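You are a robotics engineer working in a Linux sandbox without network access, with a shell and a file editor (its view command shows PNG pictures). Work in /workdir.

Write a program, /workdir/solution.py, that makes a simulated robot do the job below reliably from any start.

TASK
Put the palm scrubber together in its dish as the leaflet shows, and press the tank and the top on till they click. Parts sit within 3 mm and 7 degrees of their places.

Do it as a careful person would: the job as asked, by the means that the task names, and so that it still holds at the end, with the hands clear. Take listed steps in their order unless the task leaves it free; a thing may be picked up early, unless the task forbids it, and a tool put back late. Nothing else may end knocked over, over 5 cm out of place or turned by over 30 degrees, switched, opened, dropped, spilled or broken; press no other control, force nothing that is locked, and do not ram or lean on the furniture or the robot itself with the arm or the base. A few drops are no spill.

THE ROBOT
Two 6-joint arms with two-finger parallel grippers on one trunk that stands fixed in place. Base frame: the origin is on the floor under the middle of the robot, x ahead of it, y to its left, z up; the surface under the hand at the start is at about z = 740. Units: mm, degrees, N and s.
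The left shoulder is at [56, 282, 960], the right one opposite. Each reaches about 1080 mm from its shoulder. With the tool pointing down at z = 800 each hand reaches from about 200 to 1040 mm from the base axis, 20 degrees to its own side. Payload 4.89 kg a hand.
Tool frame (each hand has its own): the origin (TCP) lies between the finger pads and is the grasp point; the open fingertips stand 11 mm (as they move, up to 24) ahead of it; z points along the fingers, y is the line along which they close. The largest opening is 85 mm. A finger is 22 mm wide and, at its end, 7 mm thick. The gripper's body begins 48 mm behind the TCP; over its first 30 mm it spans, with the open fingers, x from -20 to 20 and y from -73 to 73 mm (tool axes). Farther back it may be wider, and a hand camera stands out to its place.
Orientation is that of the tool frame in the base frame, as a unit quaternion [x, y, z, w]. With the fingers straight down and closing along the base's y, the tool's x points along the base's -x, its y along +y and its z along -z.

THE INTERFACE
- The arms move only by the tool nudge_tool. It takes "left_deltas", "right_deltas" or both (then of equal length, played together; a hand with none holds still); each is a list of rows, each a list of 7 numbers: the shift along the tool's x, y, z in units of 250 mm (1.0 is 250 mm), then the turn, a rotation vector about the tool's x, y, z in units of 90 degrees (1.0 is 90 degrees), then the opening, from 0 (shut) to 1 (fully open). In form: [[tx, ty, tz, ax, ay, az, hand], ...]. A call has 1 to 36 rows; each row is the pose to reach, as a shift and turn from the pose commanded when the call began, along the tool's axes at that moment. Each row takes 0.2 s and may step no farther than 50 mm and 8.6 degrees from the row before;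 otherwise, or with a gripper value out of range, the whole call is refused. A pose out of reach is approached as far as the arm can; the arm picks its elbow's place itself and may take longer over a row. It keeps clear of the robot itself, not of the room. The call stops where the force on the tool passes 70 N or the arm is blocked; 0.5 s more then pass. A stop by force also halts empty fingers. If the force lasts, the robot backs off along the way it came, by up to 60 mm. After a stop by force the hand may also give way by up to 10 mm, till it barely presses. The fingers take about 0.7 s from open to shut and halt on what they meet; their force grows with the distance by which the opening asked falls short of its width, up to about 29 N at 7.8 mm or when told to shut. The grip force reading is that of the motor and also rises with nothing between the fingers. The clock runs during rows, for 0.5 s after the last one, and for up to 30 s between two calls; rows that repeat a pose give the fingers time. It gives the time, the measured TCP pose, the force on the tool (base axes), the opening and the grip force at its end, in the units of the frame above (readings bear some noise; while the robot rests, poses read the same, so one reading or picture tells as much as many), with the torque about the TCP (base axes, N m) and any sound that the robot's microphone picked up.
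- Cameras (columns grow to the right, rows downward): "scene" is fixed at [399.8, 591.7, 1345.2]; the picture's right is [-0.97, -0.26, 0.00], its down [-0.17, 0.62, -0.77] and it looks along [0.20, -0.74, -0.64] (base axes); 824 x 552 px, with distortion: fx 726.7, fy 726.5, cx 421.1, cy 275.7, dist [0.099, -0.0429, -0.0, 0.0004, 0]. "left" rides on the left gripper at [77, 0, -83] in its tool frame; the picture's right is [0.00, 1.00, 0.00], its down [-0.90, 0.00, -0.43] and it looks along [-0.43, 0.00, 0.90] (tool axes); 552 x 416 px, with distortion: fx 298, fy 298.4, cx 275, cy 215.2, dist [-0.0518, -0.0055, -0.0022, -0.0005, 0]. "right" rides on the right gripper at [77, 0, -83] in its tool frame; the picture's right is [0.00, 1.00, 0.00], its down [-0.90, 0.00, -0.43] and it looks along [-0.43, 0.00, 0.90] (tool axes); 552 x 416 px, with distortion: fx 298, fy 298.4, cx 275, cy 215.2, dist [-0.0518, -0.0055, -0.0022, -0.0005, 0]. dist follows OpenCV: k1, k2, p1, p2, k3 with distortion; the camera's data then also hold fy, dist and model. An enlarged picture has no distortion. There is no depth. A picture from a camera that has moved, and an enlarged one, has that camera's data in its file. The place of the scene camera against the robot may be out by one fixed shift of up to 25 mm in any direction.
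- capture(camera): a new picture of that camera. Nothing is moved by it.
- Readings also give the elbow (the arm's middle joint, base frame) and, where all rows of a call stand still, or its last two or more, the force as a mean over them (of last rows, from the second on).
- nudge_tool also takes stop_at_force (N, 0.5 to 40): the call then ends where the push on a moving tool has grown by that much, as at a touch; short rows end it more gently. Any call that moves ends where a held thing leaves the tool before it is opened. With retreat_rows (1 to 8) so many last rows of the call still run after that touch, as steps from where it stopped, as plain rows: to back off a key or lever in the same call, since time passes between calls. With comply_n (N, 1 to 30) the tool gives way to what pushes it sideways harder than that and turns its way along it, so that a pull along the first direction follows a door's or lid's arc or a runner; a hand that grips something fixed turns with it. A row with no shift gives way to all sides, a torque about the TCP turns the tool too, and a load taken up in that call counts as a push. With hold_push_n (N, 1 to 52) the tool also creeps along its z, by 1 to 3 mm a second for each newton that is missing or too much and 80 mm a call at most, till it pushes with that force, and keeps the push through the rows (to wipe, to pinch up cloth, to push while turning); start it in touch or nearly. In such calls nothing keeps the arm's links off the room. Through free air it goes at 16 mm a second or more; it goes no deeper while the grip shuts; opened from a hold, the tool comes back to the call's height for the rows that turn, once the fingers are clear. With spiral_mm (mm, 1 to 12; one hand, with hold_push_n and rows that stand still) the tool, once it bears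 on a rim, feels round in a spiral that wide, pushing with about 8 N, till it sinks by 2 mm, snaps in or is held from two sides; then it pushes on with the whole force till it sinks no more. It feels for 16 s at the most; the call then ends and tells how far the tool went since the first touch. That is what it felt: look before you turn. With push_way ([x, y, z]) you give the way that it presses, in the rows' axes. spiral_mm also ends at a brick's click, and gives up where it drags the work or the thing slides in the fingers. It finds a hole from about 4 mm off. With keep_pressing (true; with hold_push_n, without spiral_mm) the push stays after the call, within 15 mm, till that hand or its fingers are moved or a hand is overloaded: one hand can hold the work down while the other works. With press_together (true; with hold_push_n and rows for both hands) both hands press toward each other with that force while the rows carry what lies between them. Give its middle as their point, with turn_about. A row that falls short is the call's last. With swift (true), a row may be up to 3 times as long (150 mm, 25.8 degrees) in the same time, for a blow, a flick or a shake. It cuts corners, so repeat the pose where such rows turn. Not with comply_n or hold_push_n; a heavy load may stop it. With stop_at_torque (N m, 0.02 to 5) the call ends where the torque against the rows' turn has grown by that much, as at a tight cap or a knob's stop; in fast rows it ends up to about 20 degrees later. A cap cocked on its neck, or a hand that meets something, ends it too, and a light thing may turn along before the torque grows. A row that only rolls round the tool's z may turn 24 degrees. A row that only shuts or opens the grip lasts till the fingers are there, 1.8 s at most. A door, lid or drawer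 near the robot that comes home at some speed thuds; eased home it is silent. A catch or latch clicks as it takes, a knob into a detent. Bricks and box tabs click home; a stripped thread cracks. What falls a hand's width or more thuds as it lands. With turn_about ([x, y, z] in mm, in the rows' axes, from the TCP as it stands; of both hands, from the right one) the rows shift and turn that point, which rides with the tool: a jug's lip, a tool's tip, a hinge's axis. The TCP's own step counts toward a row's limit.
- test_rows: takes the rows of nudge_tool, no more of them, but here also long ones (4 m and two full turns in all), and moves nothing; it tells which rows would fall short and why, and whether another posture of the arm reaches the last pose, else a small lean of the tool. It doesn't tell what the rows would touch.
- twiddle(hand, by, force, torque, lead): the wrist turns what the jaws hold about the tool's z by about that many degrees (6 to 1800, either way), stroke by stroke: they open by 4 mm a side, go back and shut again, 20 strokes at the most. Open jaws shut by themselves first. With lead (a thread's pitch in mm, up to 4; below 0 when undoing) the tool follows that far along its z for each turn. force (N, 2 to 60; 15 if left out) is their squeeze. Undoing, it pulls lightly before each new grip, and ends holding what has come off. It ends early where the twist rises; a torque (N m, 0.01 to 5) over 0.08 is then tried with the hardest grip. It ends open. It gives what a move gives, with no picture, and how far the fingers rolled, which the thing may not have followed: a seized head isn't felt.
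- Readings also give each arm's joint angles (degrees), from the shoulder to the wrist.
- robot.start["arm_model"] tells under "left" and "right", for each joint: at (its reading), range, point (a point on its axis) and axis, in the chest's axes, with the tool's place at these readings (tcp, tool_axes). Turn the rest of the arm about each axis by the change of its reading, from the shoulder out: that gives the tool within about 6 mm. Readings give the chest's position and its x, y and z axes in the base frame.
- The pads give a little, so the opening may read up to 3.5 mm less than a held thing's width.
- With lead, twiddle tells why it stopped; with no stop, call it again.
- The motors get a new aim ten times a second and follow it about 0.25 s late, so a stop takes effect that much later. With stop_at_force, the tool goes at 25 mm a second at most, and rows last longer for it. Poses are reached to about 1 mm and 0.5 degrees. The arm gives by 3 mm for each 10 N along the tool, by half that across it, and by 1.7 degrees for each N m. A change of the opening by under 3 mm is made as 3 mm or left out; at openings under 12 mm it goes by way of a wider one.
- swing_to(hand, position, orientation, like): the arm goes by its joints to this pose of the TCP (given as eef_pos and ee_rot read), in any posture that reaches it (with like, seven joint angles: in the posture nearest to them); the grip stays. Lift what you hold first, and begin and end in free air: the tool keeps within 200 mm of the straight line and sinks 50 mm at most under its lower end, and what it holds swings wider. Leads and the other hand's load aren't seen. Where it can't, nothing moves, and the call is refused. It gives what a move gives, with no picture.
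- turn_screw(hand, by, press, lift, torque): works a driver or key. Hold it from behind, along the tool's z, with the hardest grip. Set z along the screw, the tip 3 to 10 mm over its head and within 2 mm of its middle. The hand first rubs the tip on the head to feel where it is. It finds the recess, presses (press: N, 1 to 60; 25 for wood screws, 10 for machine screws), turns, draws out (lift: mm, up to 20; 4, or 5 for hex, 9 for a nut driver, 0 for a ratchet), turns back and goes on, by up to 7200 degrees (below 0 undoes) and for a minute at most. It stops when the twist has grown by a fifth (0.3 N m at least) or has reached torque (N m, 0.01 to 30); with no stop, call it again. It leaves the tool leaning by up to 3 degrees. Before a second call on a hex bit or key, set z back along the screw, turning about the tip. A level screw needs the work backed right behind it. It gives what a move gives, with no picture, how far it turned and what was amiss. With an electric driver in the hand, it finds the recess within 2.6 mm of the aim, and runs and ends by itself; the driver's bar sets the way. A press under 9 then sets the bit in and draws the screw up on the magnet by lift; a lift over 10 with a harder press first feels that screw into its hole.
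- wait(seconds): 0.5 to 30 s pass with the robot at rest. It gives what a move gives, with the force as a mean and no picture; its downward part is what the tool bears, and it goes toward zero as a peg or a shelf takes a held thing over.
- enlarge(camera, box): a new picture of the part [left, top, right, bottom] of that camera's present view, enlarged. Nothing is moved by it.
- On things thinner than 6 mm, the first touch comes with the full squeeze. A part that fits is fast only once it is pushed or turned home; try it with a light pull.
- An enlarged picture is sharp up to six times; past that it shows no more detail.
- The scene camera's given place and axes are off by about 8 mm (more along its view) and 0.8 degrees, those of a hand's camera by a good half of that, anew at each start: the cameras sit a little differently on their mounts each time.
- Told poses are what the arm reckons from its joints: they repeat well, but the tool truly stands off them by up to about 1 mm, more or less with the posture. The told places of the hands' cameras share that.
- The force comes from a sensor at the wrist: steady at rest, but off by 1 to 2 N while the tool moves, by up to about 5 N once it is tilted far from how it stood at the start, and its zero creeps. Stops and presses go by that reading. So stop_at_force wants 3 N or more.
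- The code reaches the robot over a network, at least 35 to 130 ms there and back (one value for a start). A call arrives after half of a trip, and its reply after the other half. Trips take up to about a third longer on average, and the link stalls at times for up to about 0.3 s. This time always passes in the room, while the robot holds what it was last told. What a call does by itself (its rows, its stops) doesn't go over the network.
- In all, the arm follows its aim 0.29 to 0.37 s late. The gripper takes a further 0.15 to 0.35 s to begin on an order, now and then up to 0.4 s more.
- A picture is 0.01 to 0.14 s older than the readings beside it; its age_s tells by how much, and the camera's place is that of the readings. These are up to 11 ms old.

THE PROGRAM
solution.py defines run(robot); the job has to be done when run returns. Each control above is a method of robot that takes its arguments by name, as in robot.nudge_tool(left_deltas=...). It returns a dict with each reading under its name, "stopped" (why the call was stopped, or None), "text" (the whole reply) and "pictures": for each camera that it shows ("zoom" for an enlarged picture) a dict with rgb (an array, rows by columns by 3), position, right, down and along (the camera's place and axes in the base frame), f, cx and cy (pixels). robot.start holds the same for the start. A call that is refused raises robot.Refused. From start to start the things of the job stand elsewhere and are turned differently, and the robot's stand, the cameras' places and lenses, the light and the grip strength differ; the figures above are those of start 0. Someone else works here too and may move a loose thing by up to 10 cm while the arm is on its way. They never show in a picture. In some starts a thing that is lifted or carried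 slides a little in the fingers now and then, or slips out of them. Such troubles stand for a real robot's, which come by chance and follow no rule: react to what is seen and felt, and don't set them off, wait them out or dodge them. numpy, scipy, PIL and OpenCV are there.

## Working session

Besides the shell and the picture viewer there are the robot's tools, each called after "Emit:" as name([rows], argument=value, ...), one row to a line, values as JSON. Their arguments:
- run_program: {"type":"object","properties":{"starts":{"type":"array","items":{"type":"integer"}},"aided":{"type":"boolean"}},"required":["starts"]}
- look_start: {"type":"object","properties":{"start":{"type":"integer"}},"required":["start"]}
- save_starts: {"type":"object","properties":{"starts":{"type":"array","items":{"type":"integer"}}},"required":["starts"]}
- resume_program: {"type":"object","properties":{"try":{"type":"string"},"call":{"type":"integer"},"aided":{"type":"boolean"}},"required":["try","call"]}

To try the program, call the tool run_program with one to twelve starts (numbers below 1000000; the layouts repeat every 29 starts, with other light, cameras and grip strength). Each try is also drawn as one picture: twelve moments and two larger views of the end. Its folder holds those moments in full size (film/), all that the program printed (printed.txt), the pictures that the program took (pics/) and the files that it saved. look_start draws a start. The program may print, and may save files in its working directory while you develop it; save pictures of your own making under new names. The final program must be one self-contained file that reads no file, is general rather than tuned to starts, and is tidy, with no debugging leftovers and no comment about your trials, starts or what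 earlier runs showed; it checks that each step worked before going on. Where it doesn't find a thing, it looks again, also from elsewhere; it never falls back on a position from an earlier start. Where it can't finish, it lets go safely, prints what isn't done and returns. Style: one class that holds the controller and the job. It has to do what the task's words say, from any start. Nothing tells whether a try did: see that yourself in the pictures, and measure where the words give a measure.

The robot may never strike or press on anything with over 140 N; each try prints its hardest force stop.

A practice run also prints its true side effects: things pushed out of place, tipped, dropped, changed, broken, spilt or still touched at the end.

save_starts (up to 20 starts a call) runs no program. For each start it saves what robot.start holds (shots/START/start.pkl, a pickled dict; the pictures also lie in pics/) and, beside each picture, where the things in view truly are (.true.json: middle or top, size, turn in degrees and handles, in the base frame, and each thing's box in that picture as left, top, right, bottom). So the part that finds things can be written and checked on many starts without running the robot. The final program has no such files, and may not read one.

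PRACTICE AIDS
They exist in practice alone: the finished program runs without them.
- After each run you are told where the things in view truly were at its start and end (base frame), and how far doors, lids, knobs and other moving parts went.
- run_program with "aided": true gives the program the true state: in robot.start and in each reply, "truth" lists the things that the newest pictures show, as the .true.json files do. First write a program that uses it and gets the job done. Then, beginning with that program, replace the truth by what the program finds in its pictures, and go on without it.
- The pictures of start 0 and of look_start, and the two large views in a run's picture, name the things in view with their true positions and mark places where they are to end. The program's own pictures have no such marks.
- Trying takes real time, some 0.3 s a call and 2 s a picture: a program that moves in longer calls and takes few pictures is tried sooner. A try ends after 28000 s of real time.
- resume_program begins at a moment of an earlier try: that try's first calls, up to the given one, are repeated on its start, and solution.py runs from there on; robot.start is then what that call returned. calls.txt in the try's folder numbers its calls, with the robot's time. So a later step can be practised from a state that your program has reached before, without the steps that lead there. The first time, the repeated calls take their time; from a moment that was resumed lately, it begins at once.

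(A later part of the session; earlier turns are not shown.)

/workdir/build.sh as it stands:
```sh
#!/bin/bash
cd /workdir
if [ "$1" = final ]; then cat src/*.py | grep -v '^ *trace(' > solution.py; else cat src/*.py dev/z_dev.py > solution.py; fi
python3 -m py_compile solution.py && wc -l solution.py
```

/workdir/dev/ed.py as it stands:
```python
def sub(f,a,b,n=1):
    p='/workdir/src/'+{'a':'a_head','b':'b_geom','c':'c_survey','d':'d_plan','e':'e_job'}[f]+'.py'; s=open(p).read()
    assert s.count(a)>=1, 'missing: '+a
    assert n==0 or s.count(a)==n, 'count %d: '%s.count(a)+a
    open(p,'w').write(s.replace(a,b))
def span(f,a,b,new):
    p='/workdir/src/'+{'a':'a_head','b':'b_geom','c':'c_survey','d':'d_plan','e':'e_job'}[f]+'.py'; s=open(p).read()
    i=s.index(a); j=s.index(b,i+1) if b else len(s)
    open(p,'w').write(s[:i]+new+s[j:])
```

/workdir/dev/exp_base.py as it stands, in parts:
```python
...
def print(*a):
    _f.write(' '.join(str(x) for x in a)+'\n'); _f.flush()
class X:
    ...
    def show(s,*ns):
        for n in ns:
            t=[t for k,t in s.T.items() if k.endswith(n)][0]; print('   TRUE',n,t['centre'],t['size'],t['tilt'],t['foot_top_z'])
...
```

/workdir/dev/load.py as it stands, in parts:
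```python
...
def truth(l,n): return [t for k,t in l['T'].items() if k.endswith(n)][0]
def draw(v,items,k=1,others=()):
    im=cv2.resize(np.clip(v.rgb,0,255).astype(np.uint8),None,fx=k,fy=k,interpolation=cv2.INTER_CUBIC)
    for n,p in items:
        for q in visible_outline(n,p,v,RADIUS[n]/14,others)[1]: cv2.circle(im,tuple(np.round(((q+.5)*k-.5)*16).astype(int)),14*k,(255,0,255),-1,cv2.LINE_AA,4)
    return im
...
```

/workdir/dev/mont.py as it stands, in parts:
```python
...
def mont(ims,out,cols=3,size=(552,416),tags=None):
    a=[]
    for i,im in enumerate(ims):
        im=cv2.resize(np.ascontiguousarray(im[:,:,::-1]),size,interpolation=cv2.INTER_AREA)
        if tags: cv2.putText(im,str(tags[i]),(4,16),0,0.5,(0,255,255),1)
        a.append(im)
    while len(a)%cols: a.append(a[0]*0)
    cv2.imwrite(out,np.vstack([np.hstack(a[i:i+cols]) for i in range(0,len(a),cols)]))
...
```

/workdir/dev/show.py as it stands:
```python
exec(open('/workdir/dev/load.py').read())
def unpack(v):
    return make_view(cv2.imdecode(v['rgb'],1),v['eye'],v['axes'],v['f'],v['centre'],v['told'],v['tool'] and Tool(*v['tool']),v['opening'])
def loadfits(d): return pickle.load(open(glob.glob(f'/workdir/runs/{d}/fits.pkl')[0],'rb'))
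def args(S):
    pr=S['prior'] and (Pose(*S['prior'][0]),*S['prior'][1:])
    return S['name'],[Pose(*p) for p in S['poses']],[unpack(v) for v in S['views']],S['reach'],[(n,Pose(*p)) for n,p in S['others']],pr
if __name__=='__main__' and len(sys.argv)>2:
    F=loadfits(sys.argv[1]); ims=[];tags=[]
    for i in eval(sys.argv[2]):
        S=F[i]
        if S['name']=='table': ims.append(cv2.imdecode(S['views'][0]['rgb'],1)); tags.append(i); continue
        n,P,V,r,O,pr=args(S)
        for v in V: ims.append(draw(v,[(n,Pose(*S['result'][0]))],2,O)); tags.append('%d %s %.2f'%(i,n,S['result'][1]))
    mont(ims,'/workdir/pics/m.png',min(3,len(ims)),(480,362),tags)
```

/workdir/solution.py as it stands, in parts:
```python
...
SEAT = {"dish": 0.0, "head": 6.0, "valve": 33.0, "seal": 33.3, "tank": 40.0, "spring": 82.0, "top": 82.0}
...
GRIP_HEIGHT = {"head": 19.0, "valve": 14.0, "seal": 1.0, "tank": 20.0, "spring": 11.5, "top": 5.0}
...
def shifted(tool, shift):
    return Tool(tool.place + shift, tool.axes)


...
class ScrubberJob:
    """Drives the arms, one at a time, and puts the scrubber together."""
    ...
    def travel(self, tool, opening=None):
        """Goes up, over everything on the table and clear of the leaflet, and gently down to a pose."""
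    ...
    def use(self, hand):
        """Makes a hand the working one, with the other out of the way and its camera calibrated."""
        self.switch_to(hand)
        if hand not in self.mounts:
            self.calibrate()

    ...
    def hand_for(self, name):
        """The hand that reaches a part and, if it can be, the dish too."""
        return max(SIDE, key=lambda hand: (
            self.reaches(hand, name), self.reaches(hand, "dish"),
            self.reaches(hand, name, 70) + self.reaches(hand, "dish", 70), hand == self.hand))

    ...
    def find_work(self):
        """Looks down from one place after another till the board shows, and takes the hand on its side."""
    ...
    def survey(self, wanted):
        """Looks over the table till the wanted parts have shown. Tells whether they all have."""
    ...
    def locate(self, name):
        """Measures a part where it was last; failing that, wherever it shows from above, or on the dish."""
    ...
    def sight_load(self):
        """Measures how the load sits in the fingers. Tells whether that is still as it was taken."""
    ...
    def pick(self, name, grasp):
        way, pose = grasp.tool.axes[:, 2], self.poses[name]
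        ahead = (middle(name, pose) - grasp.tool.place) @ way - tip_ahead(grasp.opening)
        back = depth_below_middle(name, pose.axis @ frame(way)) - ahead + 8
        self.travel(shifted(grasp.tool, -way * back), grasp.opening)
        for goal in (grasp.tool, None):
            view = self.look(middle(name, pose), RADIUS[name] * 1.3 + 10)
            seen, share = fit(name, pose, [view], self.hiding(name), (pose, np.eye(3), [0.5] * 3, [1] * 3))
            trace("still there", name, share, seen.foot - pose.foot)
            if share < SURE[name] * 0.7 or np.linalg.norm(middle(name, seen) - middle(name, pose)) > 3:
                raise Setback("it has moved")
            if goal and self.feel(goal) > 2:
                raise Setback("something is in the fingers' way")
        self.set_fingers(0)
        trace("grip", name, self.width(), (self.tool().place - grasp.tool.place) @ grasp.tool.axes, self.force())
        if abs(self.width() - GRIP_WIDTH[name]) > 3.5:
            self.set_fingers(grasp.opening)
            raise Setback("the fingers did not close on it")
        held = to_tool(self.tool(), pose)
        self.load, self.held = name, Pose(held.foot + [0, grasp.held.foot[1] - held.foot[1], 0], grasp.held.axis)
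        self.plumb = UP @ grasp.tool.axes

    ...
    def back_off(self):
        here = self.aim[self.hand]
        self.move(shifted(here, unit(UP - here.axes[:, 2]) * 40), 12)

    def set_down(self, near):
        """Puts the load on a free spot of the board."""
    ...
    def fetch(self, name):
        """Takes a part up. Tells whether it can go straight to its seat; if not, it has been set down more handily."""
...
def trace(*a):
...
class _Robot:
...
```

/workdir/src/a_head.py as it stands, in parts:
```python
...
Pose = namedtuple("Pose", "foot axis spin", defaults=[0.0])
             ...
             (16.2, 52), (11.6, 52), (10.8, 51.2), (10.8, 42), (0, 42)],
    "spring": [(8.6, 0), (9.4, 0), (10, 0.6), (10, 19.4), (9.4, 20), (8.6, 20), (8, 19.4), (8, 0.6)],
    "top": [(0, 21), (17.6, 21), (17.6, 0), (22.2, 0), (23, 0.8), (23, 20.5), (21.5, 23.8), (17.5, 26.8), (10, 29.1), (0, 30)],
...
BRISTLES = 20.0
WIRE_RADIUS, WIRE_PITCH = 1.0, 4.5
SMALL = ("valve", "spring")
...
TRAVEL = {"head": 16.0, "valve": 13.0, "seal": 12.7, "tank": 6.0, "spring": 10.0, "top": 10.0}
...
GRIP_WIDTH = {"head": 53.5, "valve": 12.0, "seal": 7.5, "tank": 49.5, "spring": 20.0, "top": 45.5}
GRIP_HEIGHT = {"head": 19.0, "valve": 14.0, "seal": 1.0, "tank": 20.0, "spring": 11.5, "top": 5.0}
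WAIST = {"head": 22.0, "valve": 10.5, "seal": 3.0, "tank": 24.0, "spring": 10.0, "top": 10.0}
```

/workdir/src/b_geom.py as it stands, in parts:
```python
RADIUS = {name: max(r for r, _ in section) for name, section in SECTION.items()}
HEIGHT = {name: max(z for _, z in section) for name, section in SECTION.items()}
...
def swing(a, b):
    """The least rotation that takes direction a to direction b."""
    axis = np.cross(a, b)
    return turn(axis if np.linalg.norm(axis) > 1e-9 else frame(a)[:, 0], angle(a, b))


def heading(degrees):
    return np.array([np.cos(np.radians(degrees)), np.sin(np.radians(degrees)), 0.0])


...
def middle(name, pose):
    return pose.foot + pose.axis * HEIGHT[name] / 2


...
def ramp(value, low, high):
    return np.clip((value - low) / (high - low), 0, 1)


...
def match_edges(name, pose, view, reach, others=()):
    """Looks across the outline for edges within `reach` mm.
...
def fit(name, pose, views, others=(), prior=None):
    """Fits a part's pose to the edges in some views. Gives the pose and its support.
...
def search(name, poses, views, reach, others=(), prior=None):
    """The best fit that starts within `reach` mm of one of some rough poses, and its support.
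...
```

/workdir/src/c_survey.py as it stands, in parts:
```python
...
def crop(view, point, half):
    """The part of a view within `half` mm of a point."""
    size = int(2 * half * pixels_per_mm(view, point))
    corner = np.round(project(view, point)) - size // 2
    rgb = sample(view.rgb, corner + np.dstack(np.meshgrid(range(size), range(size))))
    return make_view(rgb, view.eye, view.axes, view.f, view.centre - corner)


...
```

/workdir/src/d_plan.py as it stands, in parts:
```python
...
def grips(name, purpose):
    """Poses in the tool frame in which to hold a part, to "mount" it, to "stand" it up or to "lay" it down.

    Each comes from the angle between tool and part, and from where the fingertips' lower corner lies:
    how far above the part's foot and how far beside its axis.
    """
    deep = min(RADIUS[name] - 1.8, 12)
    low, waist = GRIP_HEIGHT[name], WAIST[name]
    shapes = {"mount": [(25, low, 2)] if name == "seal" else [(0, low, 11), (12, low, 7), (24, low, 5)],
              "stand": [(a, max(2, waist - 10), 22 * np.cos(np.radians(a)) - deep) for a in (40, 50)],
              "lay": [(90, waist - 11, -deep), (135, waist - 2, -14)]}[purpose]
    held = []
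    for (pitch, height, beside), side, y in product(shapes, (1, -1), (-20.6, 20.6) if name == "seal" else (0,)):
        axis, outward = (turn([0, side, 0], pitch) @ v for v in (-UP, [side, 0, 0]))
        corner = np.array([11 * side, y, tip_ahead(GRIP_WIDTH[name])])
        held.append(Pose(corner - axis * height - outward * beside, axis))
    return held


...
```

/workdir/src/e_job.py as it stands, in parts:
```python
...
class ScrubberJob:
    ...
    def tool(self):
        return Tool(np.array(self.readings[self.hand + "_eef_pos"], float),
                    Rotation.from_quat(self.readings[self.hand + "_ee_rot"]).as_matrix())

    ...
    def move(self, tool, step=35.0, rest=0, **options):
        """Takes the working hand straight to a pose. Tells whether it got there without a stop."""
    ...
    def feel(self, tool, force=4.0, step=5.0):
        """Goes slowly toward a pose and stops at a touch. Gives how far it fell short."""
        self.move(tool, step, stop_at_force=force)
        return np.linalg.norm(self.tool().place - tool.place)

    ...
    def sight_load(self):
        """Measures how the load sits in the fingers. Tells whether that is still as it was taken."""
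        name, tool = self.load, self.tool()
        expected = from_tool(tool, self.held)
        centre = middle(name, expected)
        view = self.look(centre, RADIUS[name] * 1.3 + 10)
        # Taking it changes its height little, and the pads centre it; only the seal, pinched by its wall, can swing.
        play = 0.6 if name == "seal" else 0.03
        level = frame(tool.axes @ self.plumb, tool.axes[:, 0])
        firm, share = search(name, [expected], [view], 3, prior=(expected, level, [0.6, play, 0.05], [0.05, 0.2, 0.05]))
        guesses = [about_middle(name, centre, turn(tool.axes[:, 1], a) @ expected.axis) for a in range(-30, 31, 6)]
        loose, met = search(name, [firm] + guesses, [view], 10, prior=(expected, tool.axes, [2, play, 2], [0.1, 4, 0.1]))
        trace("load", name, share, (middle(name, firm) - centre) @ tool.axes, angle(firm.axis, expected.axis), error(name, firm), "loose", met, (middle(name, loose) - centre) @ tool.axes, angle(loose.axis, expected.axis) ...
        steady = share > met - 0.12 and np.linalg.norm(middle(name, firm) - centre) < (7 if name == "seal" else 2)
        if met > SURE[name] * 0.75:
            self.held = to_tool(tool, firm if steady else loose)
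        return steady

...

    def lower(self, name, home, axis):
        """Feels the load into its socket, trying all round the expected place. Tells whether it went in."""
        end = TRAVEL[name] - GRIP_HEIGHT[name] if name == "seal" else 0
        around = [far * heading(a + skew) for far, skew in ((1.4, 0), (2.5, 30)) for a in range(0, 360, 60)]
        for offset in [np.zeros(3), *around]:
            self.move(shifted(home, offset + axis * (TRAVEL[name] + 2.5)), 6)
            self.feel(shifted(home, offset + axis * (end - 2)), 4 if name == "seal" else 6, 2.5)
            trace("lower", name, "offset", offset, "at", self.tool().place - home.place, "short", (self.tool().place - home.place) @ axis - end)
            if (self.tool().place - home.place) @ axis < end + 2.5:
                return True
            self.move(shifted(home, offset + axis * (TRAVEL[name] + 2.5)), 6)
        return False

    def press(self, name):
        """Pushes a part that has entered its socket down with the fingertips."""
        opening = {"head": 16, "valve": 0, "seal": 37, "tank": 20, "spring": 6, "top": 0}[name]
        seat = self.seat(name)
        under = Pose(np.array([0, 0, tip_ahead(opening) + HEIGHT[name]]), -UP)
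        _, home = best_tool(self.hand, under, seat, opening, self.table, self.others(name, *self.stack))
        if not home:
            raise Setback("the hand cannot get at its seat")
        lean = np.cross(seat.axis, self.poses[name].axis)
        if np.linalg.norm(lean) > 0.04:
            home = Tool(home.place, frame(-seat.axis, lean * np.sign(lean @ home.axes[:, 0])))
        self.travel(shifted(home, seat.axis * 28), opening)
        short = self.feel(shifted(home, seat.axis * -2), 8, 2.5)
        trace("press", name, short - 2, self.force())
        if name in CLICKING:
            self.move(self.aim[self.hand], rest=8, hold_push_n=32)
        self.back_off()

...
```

```bash
cd /workdir && ./lg 020_start46 'load|SETB|spring' | head -20; python3 - <<'EOF'
import sys; sys.argv=['x']
__name__='x'; exec(open('/workdir/dev/show.py').read())
F=loadfits('020_start46')
S=[S for S in F if S['name']=='table'][2]; print(S['result'])
ims=[cv2.imdecode(S['views'][0]['rgb'],1)]
S=[S for S in loadfits('017_start6') if S['name']=='table'][2]; print(truth(S,'spring'))
ims.append(cv2.imdecode(S['views'][0]['rgb'],1))
mont(ims,'/workdir/pics/m.png',2,(680,420),['']*2)
print([t for k,t in F[-1]['T'].items() if 'divider' in k or 'tray' in k])
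EOF
```

```text
 91 c59 s56 load head 0.55 [-0.78 -0.02 0. ] 0.03 ERR [ 0.4 0.1 -0. ] tilt 0.3/1 at [735, 111, 830] loose 0.58 [-5.28 -0.01 3.88] 1.83
 120 c82 s65 load valve 0.81 [ 0.6 -0.02 0.01] 0.03 ERR [-0.5 0.8 1.2] tilt 0.2/1 at [714, 115, 846] loose 0.91 [-2.67 -0.04 4.53] 4.19
 148 c105 s75 load seal 0.97 [-0.19 -0.34 0.01] 0.03 ERR [-0.5 -0.7 1.4] tilt 0.1/3 at [732, 112, 838] loose 0.98 [-0.3 -0.33 0.26] 1.40
 177 c127 s84 load tank 0.53 [-0.29 -0.02 0. ] 0.04 ERR [-0.6 0.3 0.7] tilt 0.2/0 at [734, 111, 869] loose 0.63 [-1.58 -0.02 1.43] 0.21
 198 c142 s89 inspect spring 0.62 ERR [-1. 0.8 3.3] tilt 90.0/90 at [670, -90, 751]
 198 c142 s89 state spring 212.99 -91.03 90.00 {'tank'}
 198 c142 s89 SETBACK spring the fingers cannot get at it
 211 c147 s91 inspect spring 0.69 ERR [ 0.4 0.6 -0.6] tilt 90.0/90 at [670, -90, 751]
 211 c147 s91 state spring 212.99 -94.96 90.00 {'tank'}
 211 c147 s91 SETBACK spring the fingers cannot get at it
 222 c152 s93 inspect spring 0.70 ERR [-0.2 0.4 0.4] tilt 90.0/90 at [670, -90, 751]
 222 c152 s93 state spring 213.28 -93.93 90.00 {'tank'}
 222 c152 s93 SETBACK spring the fingers cannot get at it
 233 c157 s95 inspect spring 0.69 ERR [ 0.4 0.9 -0.9] tilt 90.0/90 at [670, -90, 751]
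 233 c157 s95 state spring 212.78 -95.26 90.00 {'tank'}
 233 c157 s95 SETBACK spring the fingers cannot get at it
 242 c162 s97 inspect spring 0.61 ERR [-0.3 0.3 0. ] tilt 90.0/90 at [670, -90, 751]
 242 c162 s97 state spring 213.44 -94.36 90.00 {'tank'}
 242 c162 s97 SETBACK spring the fingers cannot get at it
 250 c167 s99 inspect spring 0.69 ERR [ 0.2 0.6 -0.7] tilt 90.0/90 at [670, -90, 751]
[array([652.2, 121.7, 753. ]), array([[ 1.  , -0.01,  0.  ],
       [ 0.01,  1.  ,  0.  ],
       [ 0.  ,  0.  ,  1.  ]]), np.float64(444.20000000000005), np.float64(-100.3), np.float64(339.7), array([816.8 , 133.21, 741.  ]), array([-1.  , -0.07, -0.  ])]
{'name': 'pump spring', 'centre': [689.0, -38.0, 763.0], 'size': [20.0, 20.0, 20.0], 'yaw': -19.0, 'tilt': 0, 'foot_top_z': [753.0, 774.0]}
[{'name': 'cloth tray', 'centre': [655.0, -280.0, 760.0], 'size': [250.0, 390.0, 40.0], 'yaw': -90.0, 'tilt': 0, 'foot_top_z': [740.0, 780.0]}, {'name': 'tray divider', 'centre': [625.0, -117.0, 766.0], 'size': [236.0, 14.0, 52.0], 'yaw': 0.0, 'tilt': 0, 'foot_top_z': [740.0, 792.0]}]
```

View /workdir/pics/m.png

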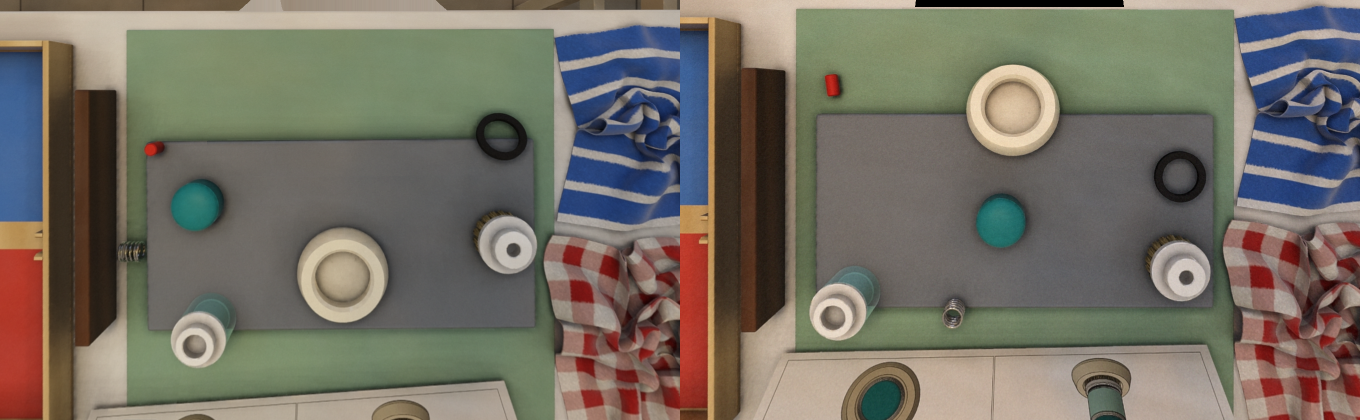

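```bash
cd /workdir && for r in runs/01[78]*; do echo -n "${r#runs/} "; grep -E 'load (head|valve|tank|top)' $r/out.txt | sed -E 's/\[ +/[/g; s/ +/ /g; s/^ //' | awk '{printf "%s %s %s| ", $5,$7,$8}'; echo; done
```

```text
017_start0 head [-0.37 -0.35| valve [-0.64 0.14| tank [-0.25 -0.48| top [-0.4 -0.2| 
017_start15 head [-0.4 -0.49| valve [0.17 -0.34| tank [-0.56 -0.01| top [0.45 -0.1| 
017_start16 head [-0.44 1.35| valve [0.31 0.11| valve [-0.13 1.24| tank [2.81 0.11| tank [-0.99 0.79| tank [0.01 -0.12| top [-0.99 -0.62| 
017_start6 head [-0.01 0.35| valve [0.99 1.3| valve [-0.64 0.45| tank [-0.65 0.9| top [-0.89 0.82| 
018_start30 head [-0.4 1.36| valve [-0.28 -0.13| tank [-0.23 -0.41| top [-0.41 -0.02| 
018_start31 head [-0.73 -0.2| valve [-0.51 -0.4| tank [0.18 -0.07| top [-0.29 -0.32| 
018_start33 head [-0.25 0.58| valve [-0.64 0.23| valve [-0.04 0.05| tank [0.53 0.44| top [-0.09 -1.27| 
018_start34 head [-0.47 -0.35| valve [-0.57 0.51| tank [-0.18 -0.28| top [-1.93 -0.21| top [-0.2 0.02| top [-0.23 0.06| 
018_start36 
018_start37 head [-0.39 0.91| valve [-0.01 -0.09| tank [0.67 -0.05| top [0.17 -0.34| 
018_start38 head [0.33 -0.03| valve [0.64 0.47| tank [0.15 -0.29| top [-0.43 -0.34| 
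018_start39 head [0.31 0.53| valve [-0.71 1.15| tank [0.06 -1.51| top [-0.36 -1.68| 
```

```bash
cd /workdir && cat > /tmp/e8.py <<'EOF'
exec(open('dev/ed.py').read())
sub('e','''        # Taking it changes its height little, and the pads centre it; only the seal, pinched by its wall, can swing.
        play = 0.6 if name == "seal" else 0.03
''','''        # The closing fingers may shove a part along the table, the seal most of all, but they do not lift it.
''')
sub('e','[0.6, play, 0.05]','[1, 1, 0.05]')
sub('e','[2, play, 2]','[2, 1, 2]')
span('d','''    shapes = {"mount"''','''    held = []''','''    if purpose == "mount":
        shapes = [(25, low, 2)] if name == "seal" else [(0, low, 11), (12, low, 7), (24, low, 5)]
    else:
        shapes = []
        for pitch in (40, 50) if purpose == "stand" else (90, 75, 105, 135):
            sin, cos = np.sin(np.radians(pitch)), np.cos(np.radians(pitch))
            beside = max(22 * cos, 0) - deep
            shapes.append((pitch, max(2, waist - 11 * sin + (beside - 11 * cos) * cos / sin), beside))
''')
EOF
python3 /tmp/e8.py; cat > dev/t16.py <<'EOF'
import sys; sys.argv=['x']
__name__='x'; exec(open('/workdir/dev/show.py').read())
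ims=[];tags=[]
for r,idx in [('018_start33',[160]),('018_start30',[135,143]),('018_start39',[116,124]),('018_start31',[127])]:
    F=loadfits(r)
    for i in idx:
        n,P,V,_,O,pr=args(F[i]); e=P[0]; ax=V[0].tool.axes; pr=(e,ax,[1,1,.05],[.05,.2,.05]); res=[]
        for x,y in product((-2,-1,0,1,2),(-1.5,0,1.5)):
            p,s=fit(n,Pose(e.foot+ax@[x,y,0],e.axis),V,(),pr); _,_,off,st=match_edges(n,p,V[0],.5)
            res.append((s,np.mean(ramp(st,0,.4)*ramp(abs(off),.3,.1)),np.mean(st*ramp(abs(off),.3,.1)),(middle(n,p)-middle(n,e))@ax,p))
        p,s=search(n,[e],V,3,(),pr); print(r,i,'search %.2f'%s,(middle(n,p)-middle(n,e))@ax)
        res.sort(key=lambda r:-r[2]); seen=[]
        for q in res:
            if all(np.linalg.norm(q[3]-w)>.4 for w in seen) and len(seen)<3: seen.append(q[3]); print('   %.2f %.2f %.2f'%q[:3],q[3])
        ims.append(draw(crop(V[0],middle(n,e),16),[(n,res[0][4])],2)); tags.append(i)
mont(ims,'/workdir/pics/m.png',3,(400,400),tags)
EOF
python3 dev/t16.py
```

```text
018_start33 160 search 0.87 [ 0.16 -1.74 -0.  ]
   0.87 0.61 0.46 [ 0.16 -1.73 -0.  ]
   0.85 0.61 0.46 [-1.51 -1.73 -0.01]
   0.84 0.57 0.43 [ 1.28 -1.74  0.01]
018_start30 135 search 0.87 [0.86 2.5  0.  ]
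   0.87 0.59 0.45 [0.96 2.2  0.01]
   0.82 0.54 0.41 [1.75 1.86 0.  ]
   0.77 0.53 0.41 [-0.76  1.53 -0.  ]
018_start30 143 search 0.92 [ 0.34 -0.02  0.01]
   0.92 0.65 0.53 [0.36 0.05 0.01]
   0.90 0.61 0.50 [ 0.25 -0.42  0.01]
   0.84 0.58 0.47 [1.25 0.39 0.  ]
018_start39 116 search 0.87 [-0.95 -2.03 -0.  ]
   0.82 0.56 0.43 [-2.23 -2.07 -0.  ]
   0.86 0.55 0.43 [-0.63 -1.79  0.  ]
   0.75 0.52 0.40 [ 1.64 -1.75  0.  ]
018_start39 124 search 0.88 [-0.7 -2.   0. ]
   0.85 0.59 0.46 [-0.63 -1.83 -0.  ]
   0.82 0.55 0.43 [-2.4  -2.12 -0.  ]
   0.85 0.54 0.41 [-0.09 -2.1  -0.  ]
018_start31 127 search 0.87 [ 0.13 -0.59  0.  ]
   0.87 0.59 0.46 [ 0.11 -0.89  0.  ]
   0.77 0.54 0.42 [-1.54 -0.55 -0.  ]
   0.82 0.55 0.42 [ 0.96 -0.12  0.  ]
```

View /workdir/pics/m.png

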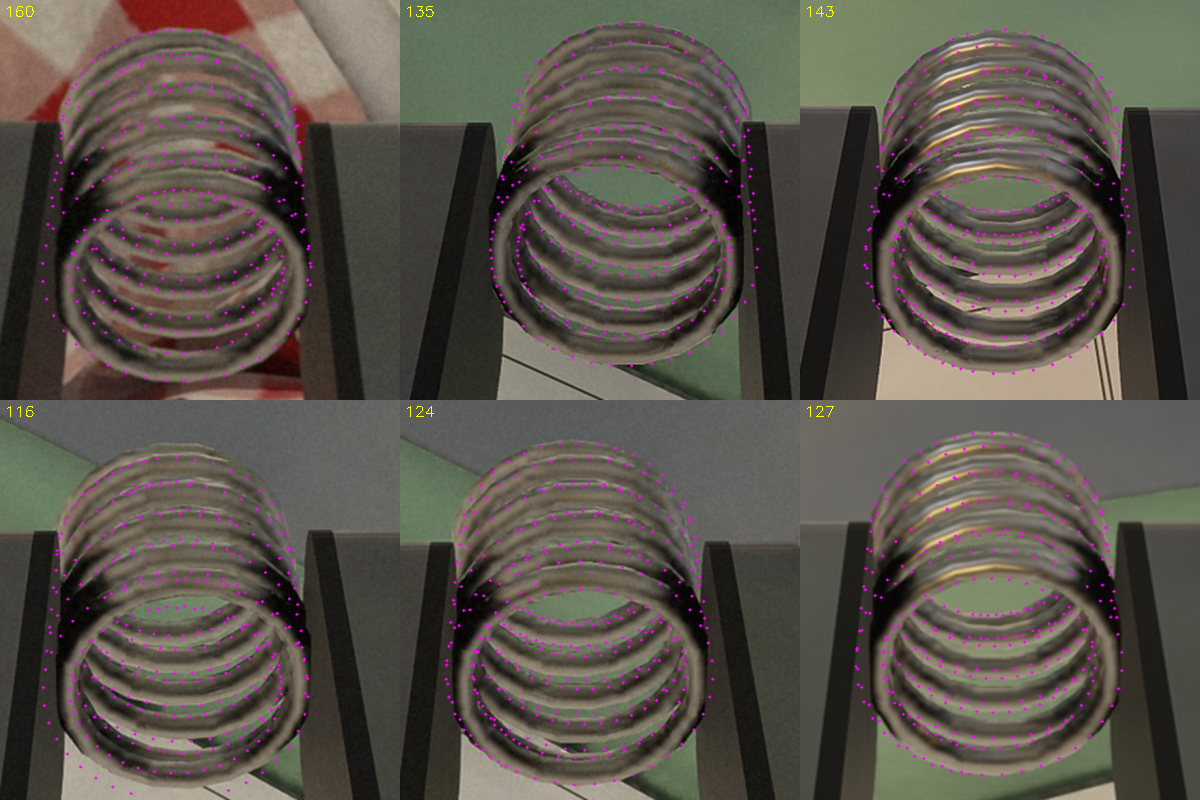

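```bash
cd /workdir && cat > dev/t17.py <<'EOF'
import sys; sys.argv=['x']
__name__='x'; exec(open('/workdir/dev/show.py').read())
C=[]
for r,idx in [('016_start3',[93]),('017_start0',[117,122]),('017_start16',[159]),('018_start30',[131,139]),('018_start31',[118,123]),('018_start39',[107,112]),('018_start34',[97])]:
    F=loadfits(r)
    for i in idx:
        a=args(F[i]); o=Pose(*F[i]['result'][0]); C.append((search('spring',[o],a[2],3)[0],a[2]))
def sc():
    o=[]
    for p,V in C:
        p,s=fit('spring',p,V)
        for v in V:
            _,_,off,st=match_edges('spring',p,v,.5); o.append(np.mean(st*ramp(abs(off),.4,.1)))
    return round(np.mean(o),3)
for R in (9.5,9.7,9.85,10):
    RADIUS['spring']=R; print(R,[(WIRE_RADIUS,sc()) for globals()['WIRE_RADIUS'] in (.8,.9,1.)])
RADIUS['spring']=9.7; WIRE_RADIUS=.9
for H in (19.4,19.7,20):
    HEIGHT['spring']=H; print(H,[(WIRE_PITCH,sc()) for globals()['WIRE_PITCH'] in (4.3,4.45,4.6)])
EOF
python3 dev/t17.py | sed 's/np.float64//g'
```

```text
9.5 [(0.8, (0.526)), (0.9, (0.501)), (1.0, (0.483))]
9.7 [(0.8, (0.541)), (0.9, (0.532)), (1.0, (0.514))]
9.85 [(0.8, (0.52)), (0.9, (0.524)), (1.0, (0.518))]
10 [(0.8, (0.467)), (0.9, (0.486)), (1.0, (0.494))]
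19.4 [(4.3, (0.542)), (4.45, (0.537)), (4.6, (0.525))]
19.7 [(4.3, (0.545)), (4.45, (0.539)), (4.6, (0.526))]
20 [(4.3, (0.538)), (4.45, (0.535)), (4.6, (0.519))]
```

```bash
cd /workdir && python3 - <<'EOF'
s=open('dev/t17.py').read(); s=s[:s.index('for R in')]+'''
RADIUS['spring']=9.65; WIRE_RADIUS=.8
for H in (19.2,19.5,19.8):
    HEIGHT['spring']=H; print(H,[(WIRE_PITCH,sc()) for globals()['WIRE_PITCH'] in (4.,4.15,4.3,4.45)])
HEIGHT['spring']=19.5; WIRE_PITCH=4.3
for R in (9.55,9.65,9.75):
    RADIUS['spring']=R; print(R,[(WIRE_RADIUS,sc()) for globals()['WIRE_RADIUS'] in (.7,.75,.8,.85)])
'''
open('dev/t17.py','w').write(s)
EOF
python3 dev/t17.py | sed 's/np.float64//g'
```

```text
19.2 [(4.0, (0.533)), (4.15, (0.545)), (4.3, (0.548)), (4.45, (0.538))]
19.5 [(4.0, (0.539)), (4.15, (0.555)), (4.3, (0.558)), (4.45, (0.546))]
19.8 [(4.0, (0.542)), (4.15, (0.558)), (4.3, (0.56)), (4.45, (0.548))]
9.55 [(0.7, (0.559)), (0.75, (0.558)), (0.8, (0.55)), (0.85, (0.54))]
9.65 [(0.7, (0.561)), (0.75, (0.566)), (0.8, (0.558)), (0.85, (0.554))]
9.75 [(0.7, (0.538)), (0.75, (0.554)), (0.8, (0.563)), (0.85, (0.557))]
```

```bash
cd /workdir && python3 - <<'EOF'
exec(open('dev/ed.py').read())
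sub('a','[(8.6, 0), (9.4, 0), (10, 0.6), (10, 19.4), (9.4, 20), (8.6, 20), (8, 19.4), (8, 0.6)]','[(8.6, 0), (9.2, 0), (9.65, 0.5), (9.65, 19.2), (9.2, 19.7), (8.6, 19.7), (8.1, 19.2), (8.1, 0.5)]')
sub('a','= 1.0, 4.5','= 0.77, 4.25')
sub('e','[0.05, 0.2, 0.05]','[1, 0.2, 1]')
sub('e','[0.1, 4, 0.1]','[1, 4, 1]')
EOF
sed -i 's/\[.05,.2,.05\]/[1,.2,1]/; s/(middle(n,p)-middle(n,e))@ax/np.append((middle(n,p)-middle(n,e))@ax,angle(p.axis,e.axis)*.1)/g' dev/t16.py; python3 dev/t16.py
```

```text
018_start33 160 search 0.86 [ 0.4  -1.33  0.    0.15]
   0.86 0.62 0.47 [ 0.4  -1.33  0.    0.15]
   0.87 0.59 0.45 [-0.39 -1.33 -0.01  0.08]
   0.82 0.57 0.43 [ 1.84 -1.67  0.01  0.11]
018_start30 135 search 0.89 [1.26 2.16 0.   0.15]
   0.89 0.64 0.49 [1.26 2.11 0.   0.17]
   0.87 0.59 0.45 [0.25 2.05 0.   0.04]
   0.82 0.53 0.40 [-0.44  1.81 -0.    0.13]
018_start30 143 search 0.88 [ 0.54 -0.03  0.01  0.04]
   0.90 0.66 0.54 [ 0.66 -0.07 -0.    0.01]
   0.86 0.61 0.50 [-1.02  0.   -0.    0.13]
   0.87 0.61 0.49 [ 0.54 -0.49  0.    0.01]
018_start39 116 search 0.87 [-0.82 -1.82 -0.    0.13]
   0.87 0.57 0.44 [-1.44 -1.98 -0.    0.01]
   0.84 0.57 0.44 [-0.08 -1.35 -0.    0.03]
   0.88 0.57 0.44 [-0.47 -1.81  0.    0.23]
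018_start39 124 search 0.89 [-0.36 -1.88 -0.    0.09]
   0.87 0.61 0.48 [-0.34 -1.8   0.    0.13]
   0.83 0.57 0.43 [-2.34 -1.82 -0.01  0.08]
   0.82 0.52 0.40 [-0.48 -1.2  -0.    0.06]
018_start31 127 search 0.88 [ 0.38 -0.61  0.    0.12]
   0.88 0.65 0.51 [ 0.38 -0.61  0.    0.12]
   0.80 0.57 0.45 [-1.43 -0.51 -0.01  0.09]
   0.82 0.57 0.45 [ 1.02 -0.58  0.01  0.16]
```

View /workdir/pics/m.png

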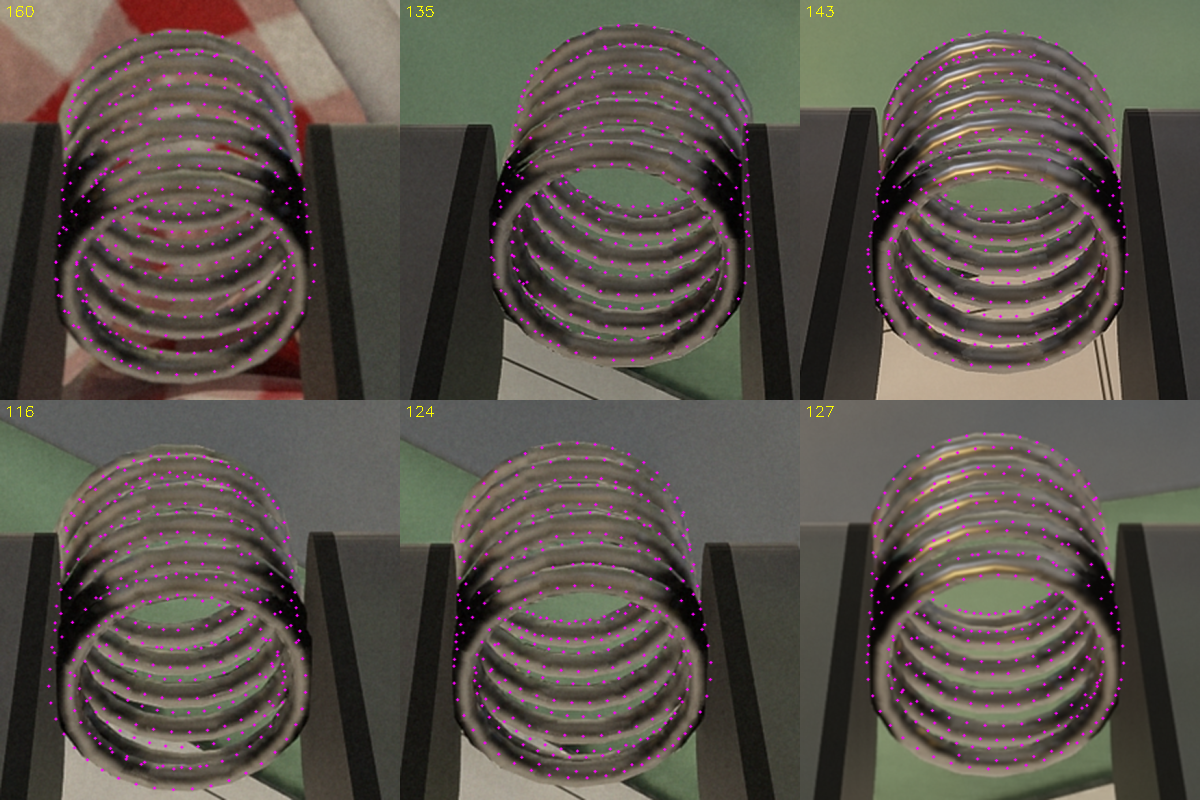

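```bash
cd /workdir && ./build.sh && sed -i 's/self.set_fingers(0)/self.set_fingers(_SQ[0])/' solution.py && cat >> solution.py <<'EOF'
_SQ=[0]
def run(robot):
    j=ScrubberJob(_Robot(robot))
    try:
        j.find_work(); j.survey(["dish"]); j.use(j.hand_for("dish")); j.survey(SEAT)
        for rep in range(4):
            for h,sq in ((11.5,0),(7,0),(11.5,16),(7,16)):
                GRIP_HEIGHT["spring"]=h; _SQ[0]=sq
                try:
                    j.locate("spring"); trace("EXP",h,sq); j.fetch("spring")
                    j.travel(shifted(j.aim[j.hand],np.array([30,60*(-1)**rep,110]))); j.sight_load(); j.set_down(j.tool().place)
                except Setback as s:
                    trace("oops",s); j.back_off()
    except Exception: trace(traceback.format_exc())
    pickle.dump(_S, open("fits.pkl", "wb"))
EOF
```

```text
1427 solution.py
```

Emit:
run_program(starts=[43], aided=true)

```text
start 43: the program ran to its end; ended at 530 s after 372 calls; force stops 0; side effects: none; picture: runs/021_start43/film.png
truly, at the start (base frame, mm): scrubber dish middle [731.0, 77.0, 764.0], turned -153.0 degrees; bristle head middle [752.0, 199.0, 773.0], turned 25.0 degrees; soap valve middle [618.0, 68.0, 764.0], turned 25.0 degrees; tank seal middle [599.0, 142.0, 756.0], turned -72.0 degrees; pump spring middle [638.0, -92.0, 763.0], turned 147.0 degrees; soap tank middle [730.0, -35.0, 779.0], turned -90.0 degrees; pump top middle [716.0, -115.0, 768.0], turned -167.0 degrees; tray divider middle [675.0, -167.0, 766.0], turned 0.0 degrees; cloth tray middle [705.0, -330.0, 760.0], turned -90.0 degrees; small grey board middle [695.0, 70.0, 747.0], turned -90.0 degrees; striped glass cloth middle [598.0, 405.0, 750.0], its own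 corners [[701.0, 506.0, 745.0], [540.0, 532.0, 741.0], [504.0, 291.0, 741.0], [692.0, 291.0, 743.0]], 55% lying open; checked tea towel middle [807.0, 401.0, 754.0], its own corners [[854.0, 437.0, 748.0], [751.0, 514.0, 726.0], [705.0, 285.0, 748.0], [917.0, 307.0, 741.0]], 37% lying open; lemon curd jar middle [585.0, -560.0, 766.0], turned -90.0 degrees; scrubber leaflet middle [946.0, 48.0, 874.0], turned -96.0 degrees; shortbread box middle [705.0, -560.0, 756.0], turned 3.0 degrees
truly, at the end (base frame, mm): scrubber dish middle [731.0, 77.0, 764.0], turned -153.0 degrees; bristle head middle [752.0, 199.0, 773.0], turned 25.0 degrees; soap valve middle [618.0, 68.0, 764.0], turned 25.0 degrees; tank seal middle [599.0, 142.0, 756.0], turned -72.0 degrees; pump spring middle [650.0, -67.0, 763.0], turned 136.0 degrees; soap tank middle [730.0, -35.0, 779.0], turned -90.0 degrees; pump top middle [716.0, -115.0, 768.0], turned -167.0 degrees; tray divider middle [675.0, -167.0, 766.0], turned 0.0 degrees; small grey board middle [695.0, 70.0, 747.0], turned -90.0 degrees; lemon curd jar middle [585.0, -560.0, 766.0], turned -90.0 degrees; cloth tray middle [705.0, -330.0, 760.0], turned -90.0 degrees; plum jam jar middle [575.0, -655.0, 766.0], turned -90.0 degrees; scrubber leaflet middle [946.0, 48.0, 874.0], turned -96.0 degrees; shortbread box middle [705.0, -560.0, 756.0], turned 3.0 degrees; fudge box middle [690.0, -650.0, 755.0], turned -4.0 degrees; brown carton left bottom flap middle [600.0, -805.0, 748.0], turned to 0.0 degrees (shut 90.0, open 0.0)
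truly, parts that move: brown carton left bottom flap turns from 90 (shut) to 0 (open) degrees: 0 at the start, 0 to 0 on the way, 0 at the end
```

```bash
cd /workdir && ./lg 021_start43 'EXP|load|oops|Error' 200 | sed -E 's/^ ?[0-9]+ c[0-9]+ //; s/load spring//; s/at \[[^]]*\]//; s/loose.*//; s/ERR \[[^]]*\]//' | tr '\n' ' ' | sed -E 's/s[0-9]+ EXP/\nEXP/g' | sort
```

```text
EXP 11.50 0 s118  0.87 [ 0.16 1.01 -0.02] 0.51  tilt 1.3/0   s120  0.89 [-0.19 0.16 0.01] 0.74  tilt 0.7/2   
EXP 11.50 0 s146  0.88 [-0.41 1.01 -0. ] 0.21  tilt 0.8/1   s148  0.89 [-0.12 0.32 0.01] 1.63  tilt 1.8/1   
EXP 11.50 0 s48  0.87 [-0.6 0.86 -0.02] 0.53  tilt 0.8/0   s50  0.89 [ 0.12 0.31 -0.01] 0.05  tilt 0.2/1   
EXP 11.50 0 s90  0.87 [-0.21 1.07 -0.03] 1.10  tilt 0.2/1   s92  0.91 [-0.14 0.06 -0. ] 0.32  tilt 0.6/1   
EXP 11.50 16 s104  0.87 [ 0.11 1.12 -0.02] 1.68  tilt 0.9/1   s106  0.89 [0.15 0. 0.01] 0.06  tilt 0.2/2   
EXP 11.50 16 s132  0.89 [-1.61 0.94 0.02] 1.46  tilt 1.7/0   s134  0.89 [ 0.43 0.36 -0.01] 0.79  tilt 0.8/2   
EXP 11.50 16 s160  0.86 [-0.4 0.67 -0. ] 0.55  tilt 1.2/0   s162  0.90 [0. 0.52 0.01] 1.40  tilt 1.4/1   
EXP 11.50 16 s76  0.86 [ 0.28 1.2 -0.02] 1.05  tilt 1.9/0   s78  0.89 [-0.9 0.03 -0. ] 1.68  tilt 1.8/2   
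EXP 7 0 s125  0.87 [-0.47 0.83 0. ] 0.81  tilt 0.5/0   s127  0.89 [0.11 0.42 0. ] 0.69  tilt 0.7/1   
EXP 7 0 s153  0.87 [-0.21 1.21 -0.02] 0.88  tilt 0.4/0   s155  0.90 [ 0.2 0.14 -0. ] 0.80  tilt 0.7/1   
EXP 7 0 s52 oops it has moved 
EXP 7 0 s97  0.85 [-0.68 0.89 -0.02] 0.54  tilt 0.3/1   s99  0.89 [ 0.13 0.14 -0. ] 0.68  tilt 1.0/1   
EXP 7 16 s111  0.88 [ 0.04 0.67 -0.01] 2.08  tilt 3.0/1   s113  0.88 [ 0.34 0.23 -0.01] 0.07  tilt 0.3/2   
EXP 7 16 s139  0.86 [-0.38 0.79 -0.02] 1.54  tilt 0.5/0   s141  0.89 [-0.2 0.16 0.01] 0.72  tilt 0.8/1   
EXP 7 16 s167  0.87 [-0.1 0.52 -0. ] 0.81  tilt 1.6/0   s169  0.89 [-0.01 0.27 0. ] 0.26  tilt 0.3/1   
EXP 7 16 s83  0.87 [ 0.06 0.8 -0.01] 0.95  tilt 0.4/0   s85  0.88 [-0.16 0.07 -0. ] 0.22  tilt 0.2/1   
```

```bash
cd /workdir && python3 - <<'EOF'
exec(open('dev/ed.py').read())
sub('a','"valve": 14.0, "seal": 1.0, "tank": 20.0, "spring": 11.5','"valve": 11.0, "seal": 1.0, "tank": 20.0, "spring": 8.0')
span('e','    def lower(self','    def press(','''    def lower(self, name, home, axis):
        """Feels the load into its socket, trying all round the expected place. Tells whether it went in.

        The fingers cannot follow the valve, the seal and the spring all the way; these slide the rest by themselves.
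        """
        end = max(TRAVEL[name] - GRIP_HEIGHT[name] + 1.5 * (name in SMALL), 0)
        around = [far * heading(a + skew) for far, skew in ((1.4, 0), (2.5, 30)) for a in range(0, 360, 60)]
        for offset in [np.zeros(3), *around]:
            above = shifted(home, offset + axis * (TRAVEL[name] + 2.5))
            self.move(above, 6)
            self.feel(shifted(home, offset + axis * (end if name in SMALL else end - 2)), 4 if name == "seal" else 6, 2.5)
            trace("lower", name, "offset", offset, "at", self.tool().place - home.place, "short", (self.tool().place - home.place) @ axis - end)
            if (self.tool().place - home.place) @ axis < end + 2.5:
                return True
            self.move(above, 6)
        return False

''')
EOF
./build.sh
```

```text
1431 solution.py
```

Emit:
run_program(starts=[46,47], aided=true)

```text
start 46: the program ran to its end; ended at 426 s after 273 calls; force stops 0; side effects: none; picture: runs/022_start46/film.png
truly, at the start (base frame, mm): scrubber dish middle [689.0, 123.0, 764.0], turned -147.0 degrees; bristle head middle [654.0, 278.0, 773.0], turned 117.0 degrees; soap valve middle [564.0, -61.0, 764.0], turned 122.0 degrees; tank seal middle [554.0, 281.0, 755.0], turned 139.0 degrees; pump spring middle [670.0, -90.0, 751.0], turned -179.0 degrees; soap tank middle [735.0, -9.0, 779.0], turned 25.0 degrees; pump top middle [619.0, -19.0, 768.0], turned -74.0 degrees; cloth tray middle [655.0, -280.0, 760.0], turned -90.0 degrees; tray divider middle [625.0, -117.0, 766.0], turned 0.0 degrees; striped glass cloth middle [548.0, 455.0, 750.0], its own corners [[651.0, 556.0, 745.0], [490.0, 582.0, 741.0], [454.0, 341.0, 741.0], [642.0, 341.0, 743.0]], 55% lying open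; small grey board middle [653.0, 120.0, 747.0], turned -90.0 degrees; shortbread box middle [655.0, -510.0, 756.0], turned 3.0 degrees; lemon curd jar middle [535.0, -510.0, 766.0], turned -90.0 degrees; checked tea towel middle [757.0, 451.0, 754.0], its own corners [[804.0, 487.0, 748.0], [701.0, 564.0, 726.0], [655.0, 335.0, 748.0], [867.0, 357.0, 741.0]], 37% lying open
truly, at the end (base frame, mm): scrubber dish middle [689.0, 123.0, 764.0], turned -147.0 degrees; bristle head middle [691.0, 123.0, 779.0], turned 103.0 degrees; soap valve middle [691.0, 123.0, 797.0], turned 134.0 degrees; tank seal middle [690.0, 123.0, 789.0], turned 129.0 degrees; pump spring middle [691.0, 123.0, 845.0], turned 87.0 degrees; soap tank middle [691.0, 123.0, 819.0], turned 40.0 degrees; pump top middle [691.0, 123.0, 850.0], turned -59.0 degrees; lemon curd jar middle [535.0, -510.0, 766.0], turned -90.0 degrees; plum jam jar middle [525.0, -605.0, 766.0], turned -90.0 degrees; striped glass cloth middle [548.0, 455.0, 750.0], its own corners [[651.0, 556.0, 745.0], [490.0, 582.0, 741.0], [454.0, 341.0, 741.0], [642.0, 341.0, 743.0]], 55% lying open; shortbread box middle [655.0, -510.0, 756.0], turned 3.0 degrees; fudge box middle [640.0, -600.0, 755.0], turned -4.0 degrees; brown carton left bottom flap middle [550.0, -755.0, 748.0], turned to 0.0 degrees (shut 90.0, open 0.0); brown carton front bottom flap middle [546.0, -780.0, 742.0], turned to 0.0 degrees (shut 90.0, open 0.0); cloth tray middle [655.0, -280.0, 760.0], turned -90.0 degrees; brown carton left wall middle [625.0, -755.0, 748.0], turned to 2.0 degrees (shut 90.0, open 0.0)
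truly, parts that move: brown carton left bottom flap turns from 90 (shut) to 0 (open) degrees: 0 at the start, 0 to 0 on the way, 0 at the end; brown carton front bottom flap turns from 90 (shut) to 0 (open) degrees: 0 at the start, 0 to 0 on the way, 0 at the end; brown carton left wall turns from 90 (shut) to 0 (open) degrees: 2 at the start, 2 to 2 on the way, 2 at the end
The scrubber is put together; the tank and the top have clicked.

start 47: the program ran to its end; ended at 411 s after 268 calls; force stops 0; side effects: none; picture: runs/022_start47/film.png
truly, at the start (base frame, mm): scrubber dish middle [590.0, 26.0, 764.0], turned -60.0 degrees; bristle head middle [705.0, 113.0, 773.0], turned -94.0 degrees; soap valve middle [588.0, 115.0, 764.0], turned -22.0 degrees; tank seal middle [639.0, 173.0, 756.0], turned -94.0 degrees; pump spring middle [683.0, -150.0, 763.0], turned -28.0 degrees; soap tank middle [775.0, -151.0, 767.0], turned 88.0 degrees; pump top middle [602.0, -111.0, 768.0], turned -169.0 degrees; tray divider middle [625.0, -217.0, 766.0], turned 0.0 degrees; cloth tray middle [655.0, -380.0, 760.0], turned -90.0 degrees; checked tea towel middle [757.0, 351.0, 754.0], its own corners [[804.0, 387.0, 748.0], [701.0, 464.0, 726.0], [655.0, 235.0, 748.0], [867.0, 257.0, 741.0]], 37% lying open; striped glass cloth middle [548.0, 355.0, 750.0], its own corners [[651.0, 456.0, 745.0], [490.0, 482.0, 741.0], [454.0, 241.0, 741.0], [642.0, 241.0, 743.0]], 55% lying open; small grey board middle [664.0, 11.0, 747.0], turned -94.0 degrees; scrubber leaflet middle [898.0, 17.0, 874.0], turned -91.0 degrees; lemon curd jar middle [535.0, -610.0, 766.0], turned -90.0 degrees; shortbread box middle [655.0, -610.0, 756.0], turned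 3.0 degrees
truly, at the end (base frame, mm): scrubber dish middle [591.0, 27.0, 764.0], turned -61.0 degrees; bristle head middle [592.0, 27.0, 779.0], turned -110.0 degrees; soap valve middle [592.0, 28.0, 797.0], turned -41.0 degrees; tank seal middle [592.0, 28.0, 789.0], turned -110.0 degrees; pump spring middle [592.0, 27.0, 845.0], turned 8.0 degrees; soap tank middle [592.0, 27.0, 819.0], turned 26.0 degrees; pump top middle [592.0, 27.0, 850.0], turned -156.0 degrees; lemon curd jar middle [535.0, -610.0, 766.0], turned -90.0 degrees; striped glass cloth middle [548.0, 355.0, 750.0], its own corners [[651.0, 456.0, 745.0], [490.0, 482.0, 741.0], [454.0, 241.0, 741.0], [642.0, 241.0, 743.0]], 55% lying open; plum jam jar middle [525.0, -705.0, 766.0], turned -90.0 degrees; shortbread box middle [655.0, -610.0, 756.0], turned 3.0 degrees; cloth tray middle [655.0, -380.0, 760.0], turned -90.0 degrees; fudge box middle [640.0, -700.0, 755.0], turned -4.0 degrees; tray divider middle [625.0, -217.0, 766.0], turned 0.0 degrees; checked tea towel middle [757.0, 351.0, 754.0], its own corners [[804.0, 387.0, 748.0], [701.0, 464.0, 726.0], [655.0, 235.0, 748.0], [867.0, 257.0, 741.0]], 37% lying open; brown carton left bottom flap middle [550.0, -855.0, 748.0], turned to 0.0 degrees (shut 90.0, open 0.0)
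truly, parts that move: brown carton left bottom flap turns from 90 (shut) to 0 (open) degrees: 0 at the start, 0 to 0 on the way, 0 at the end
The scrubber is put together; the tank and the top have clicked.
```

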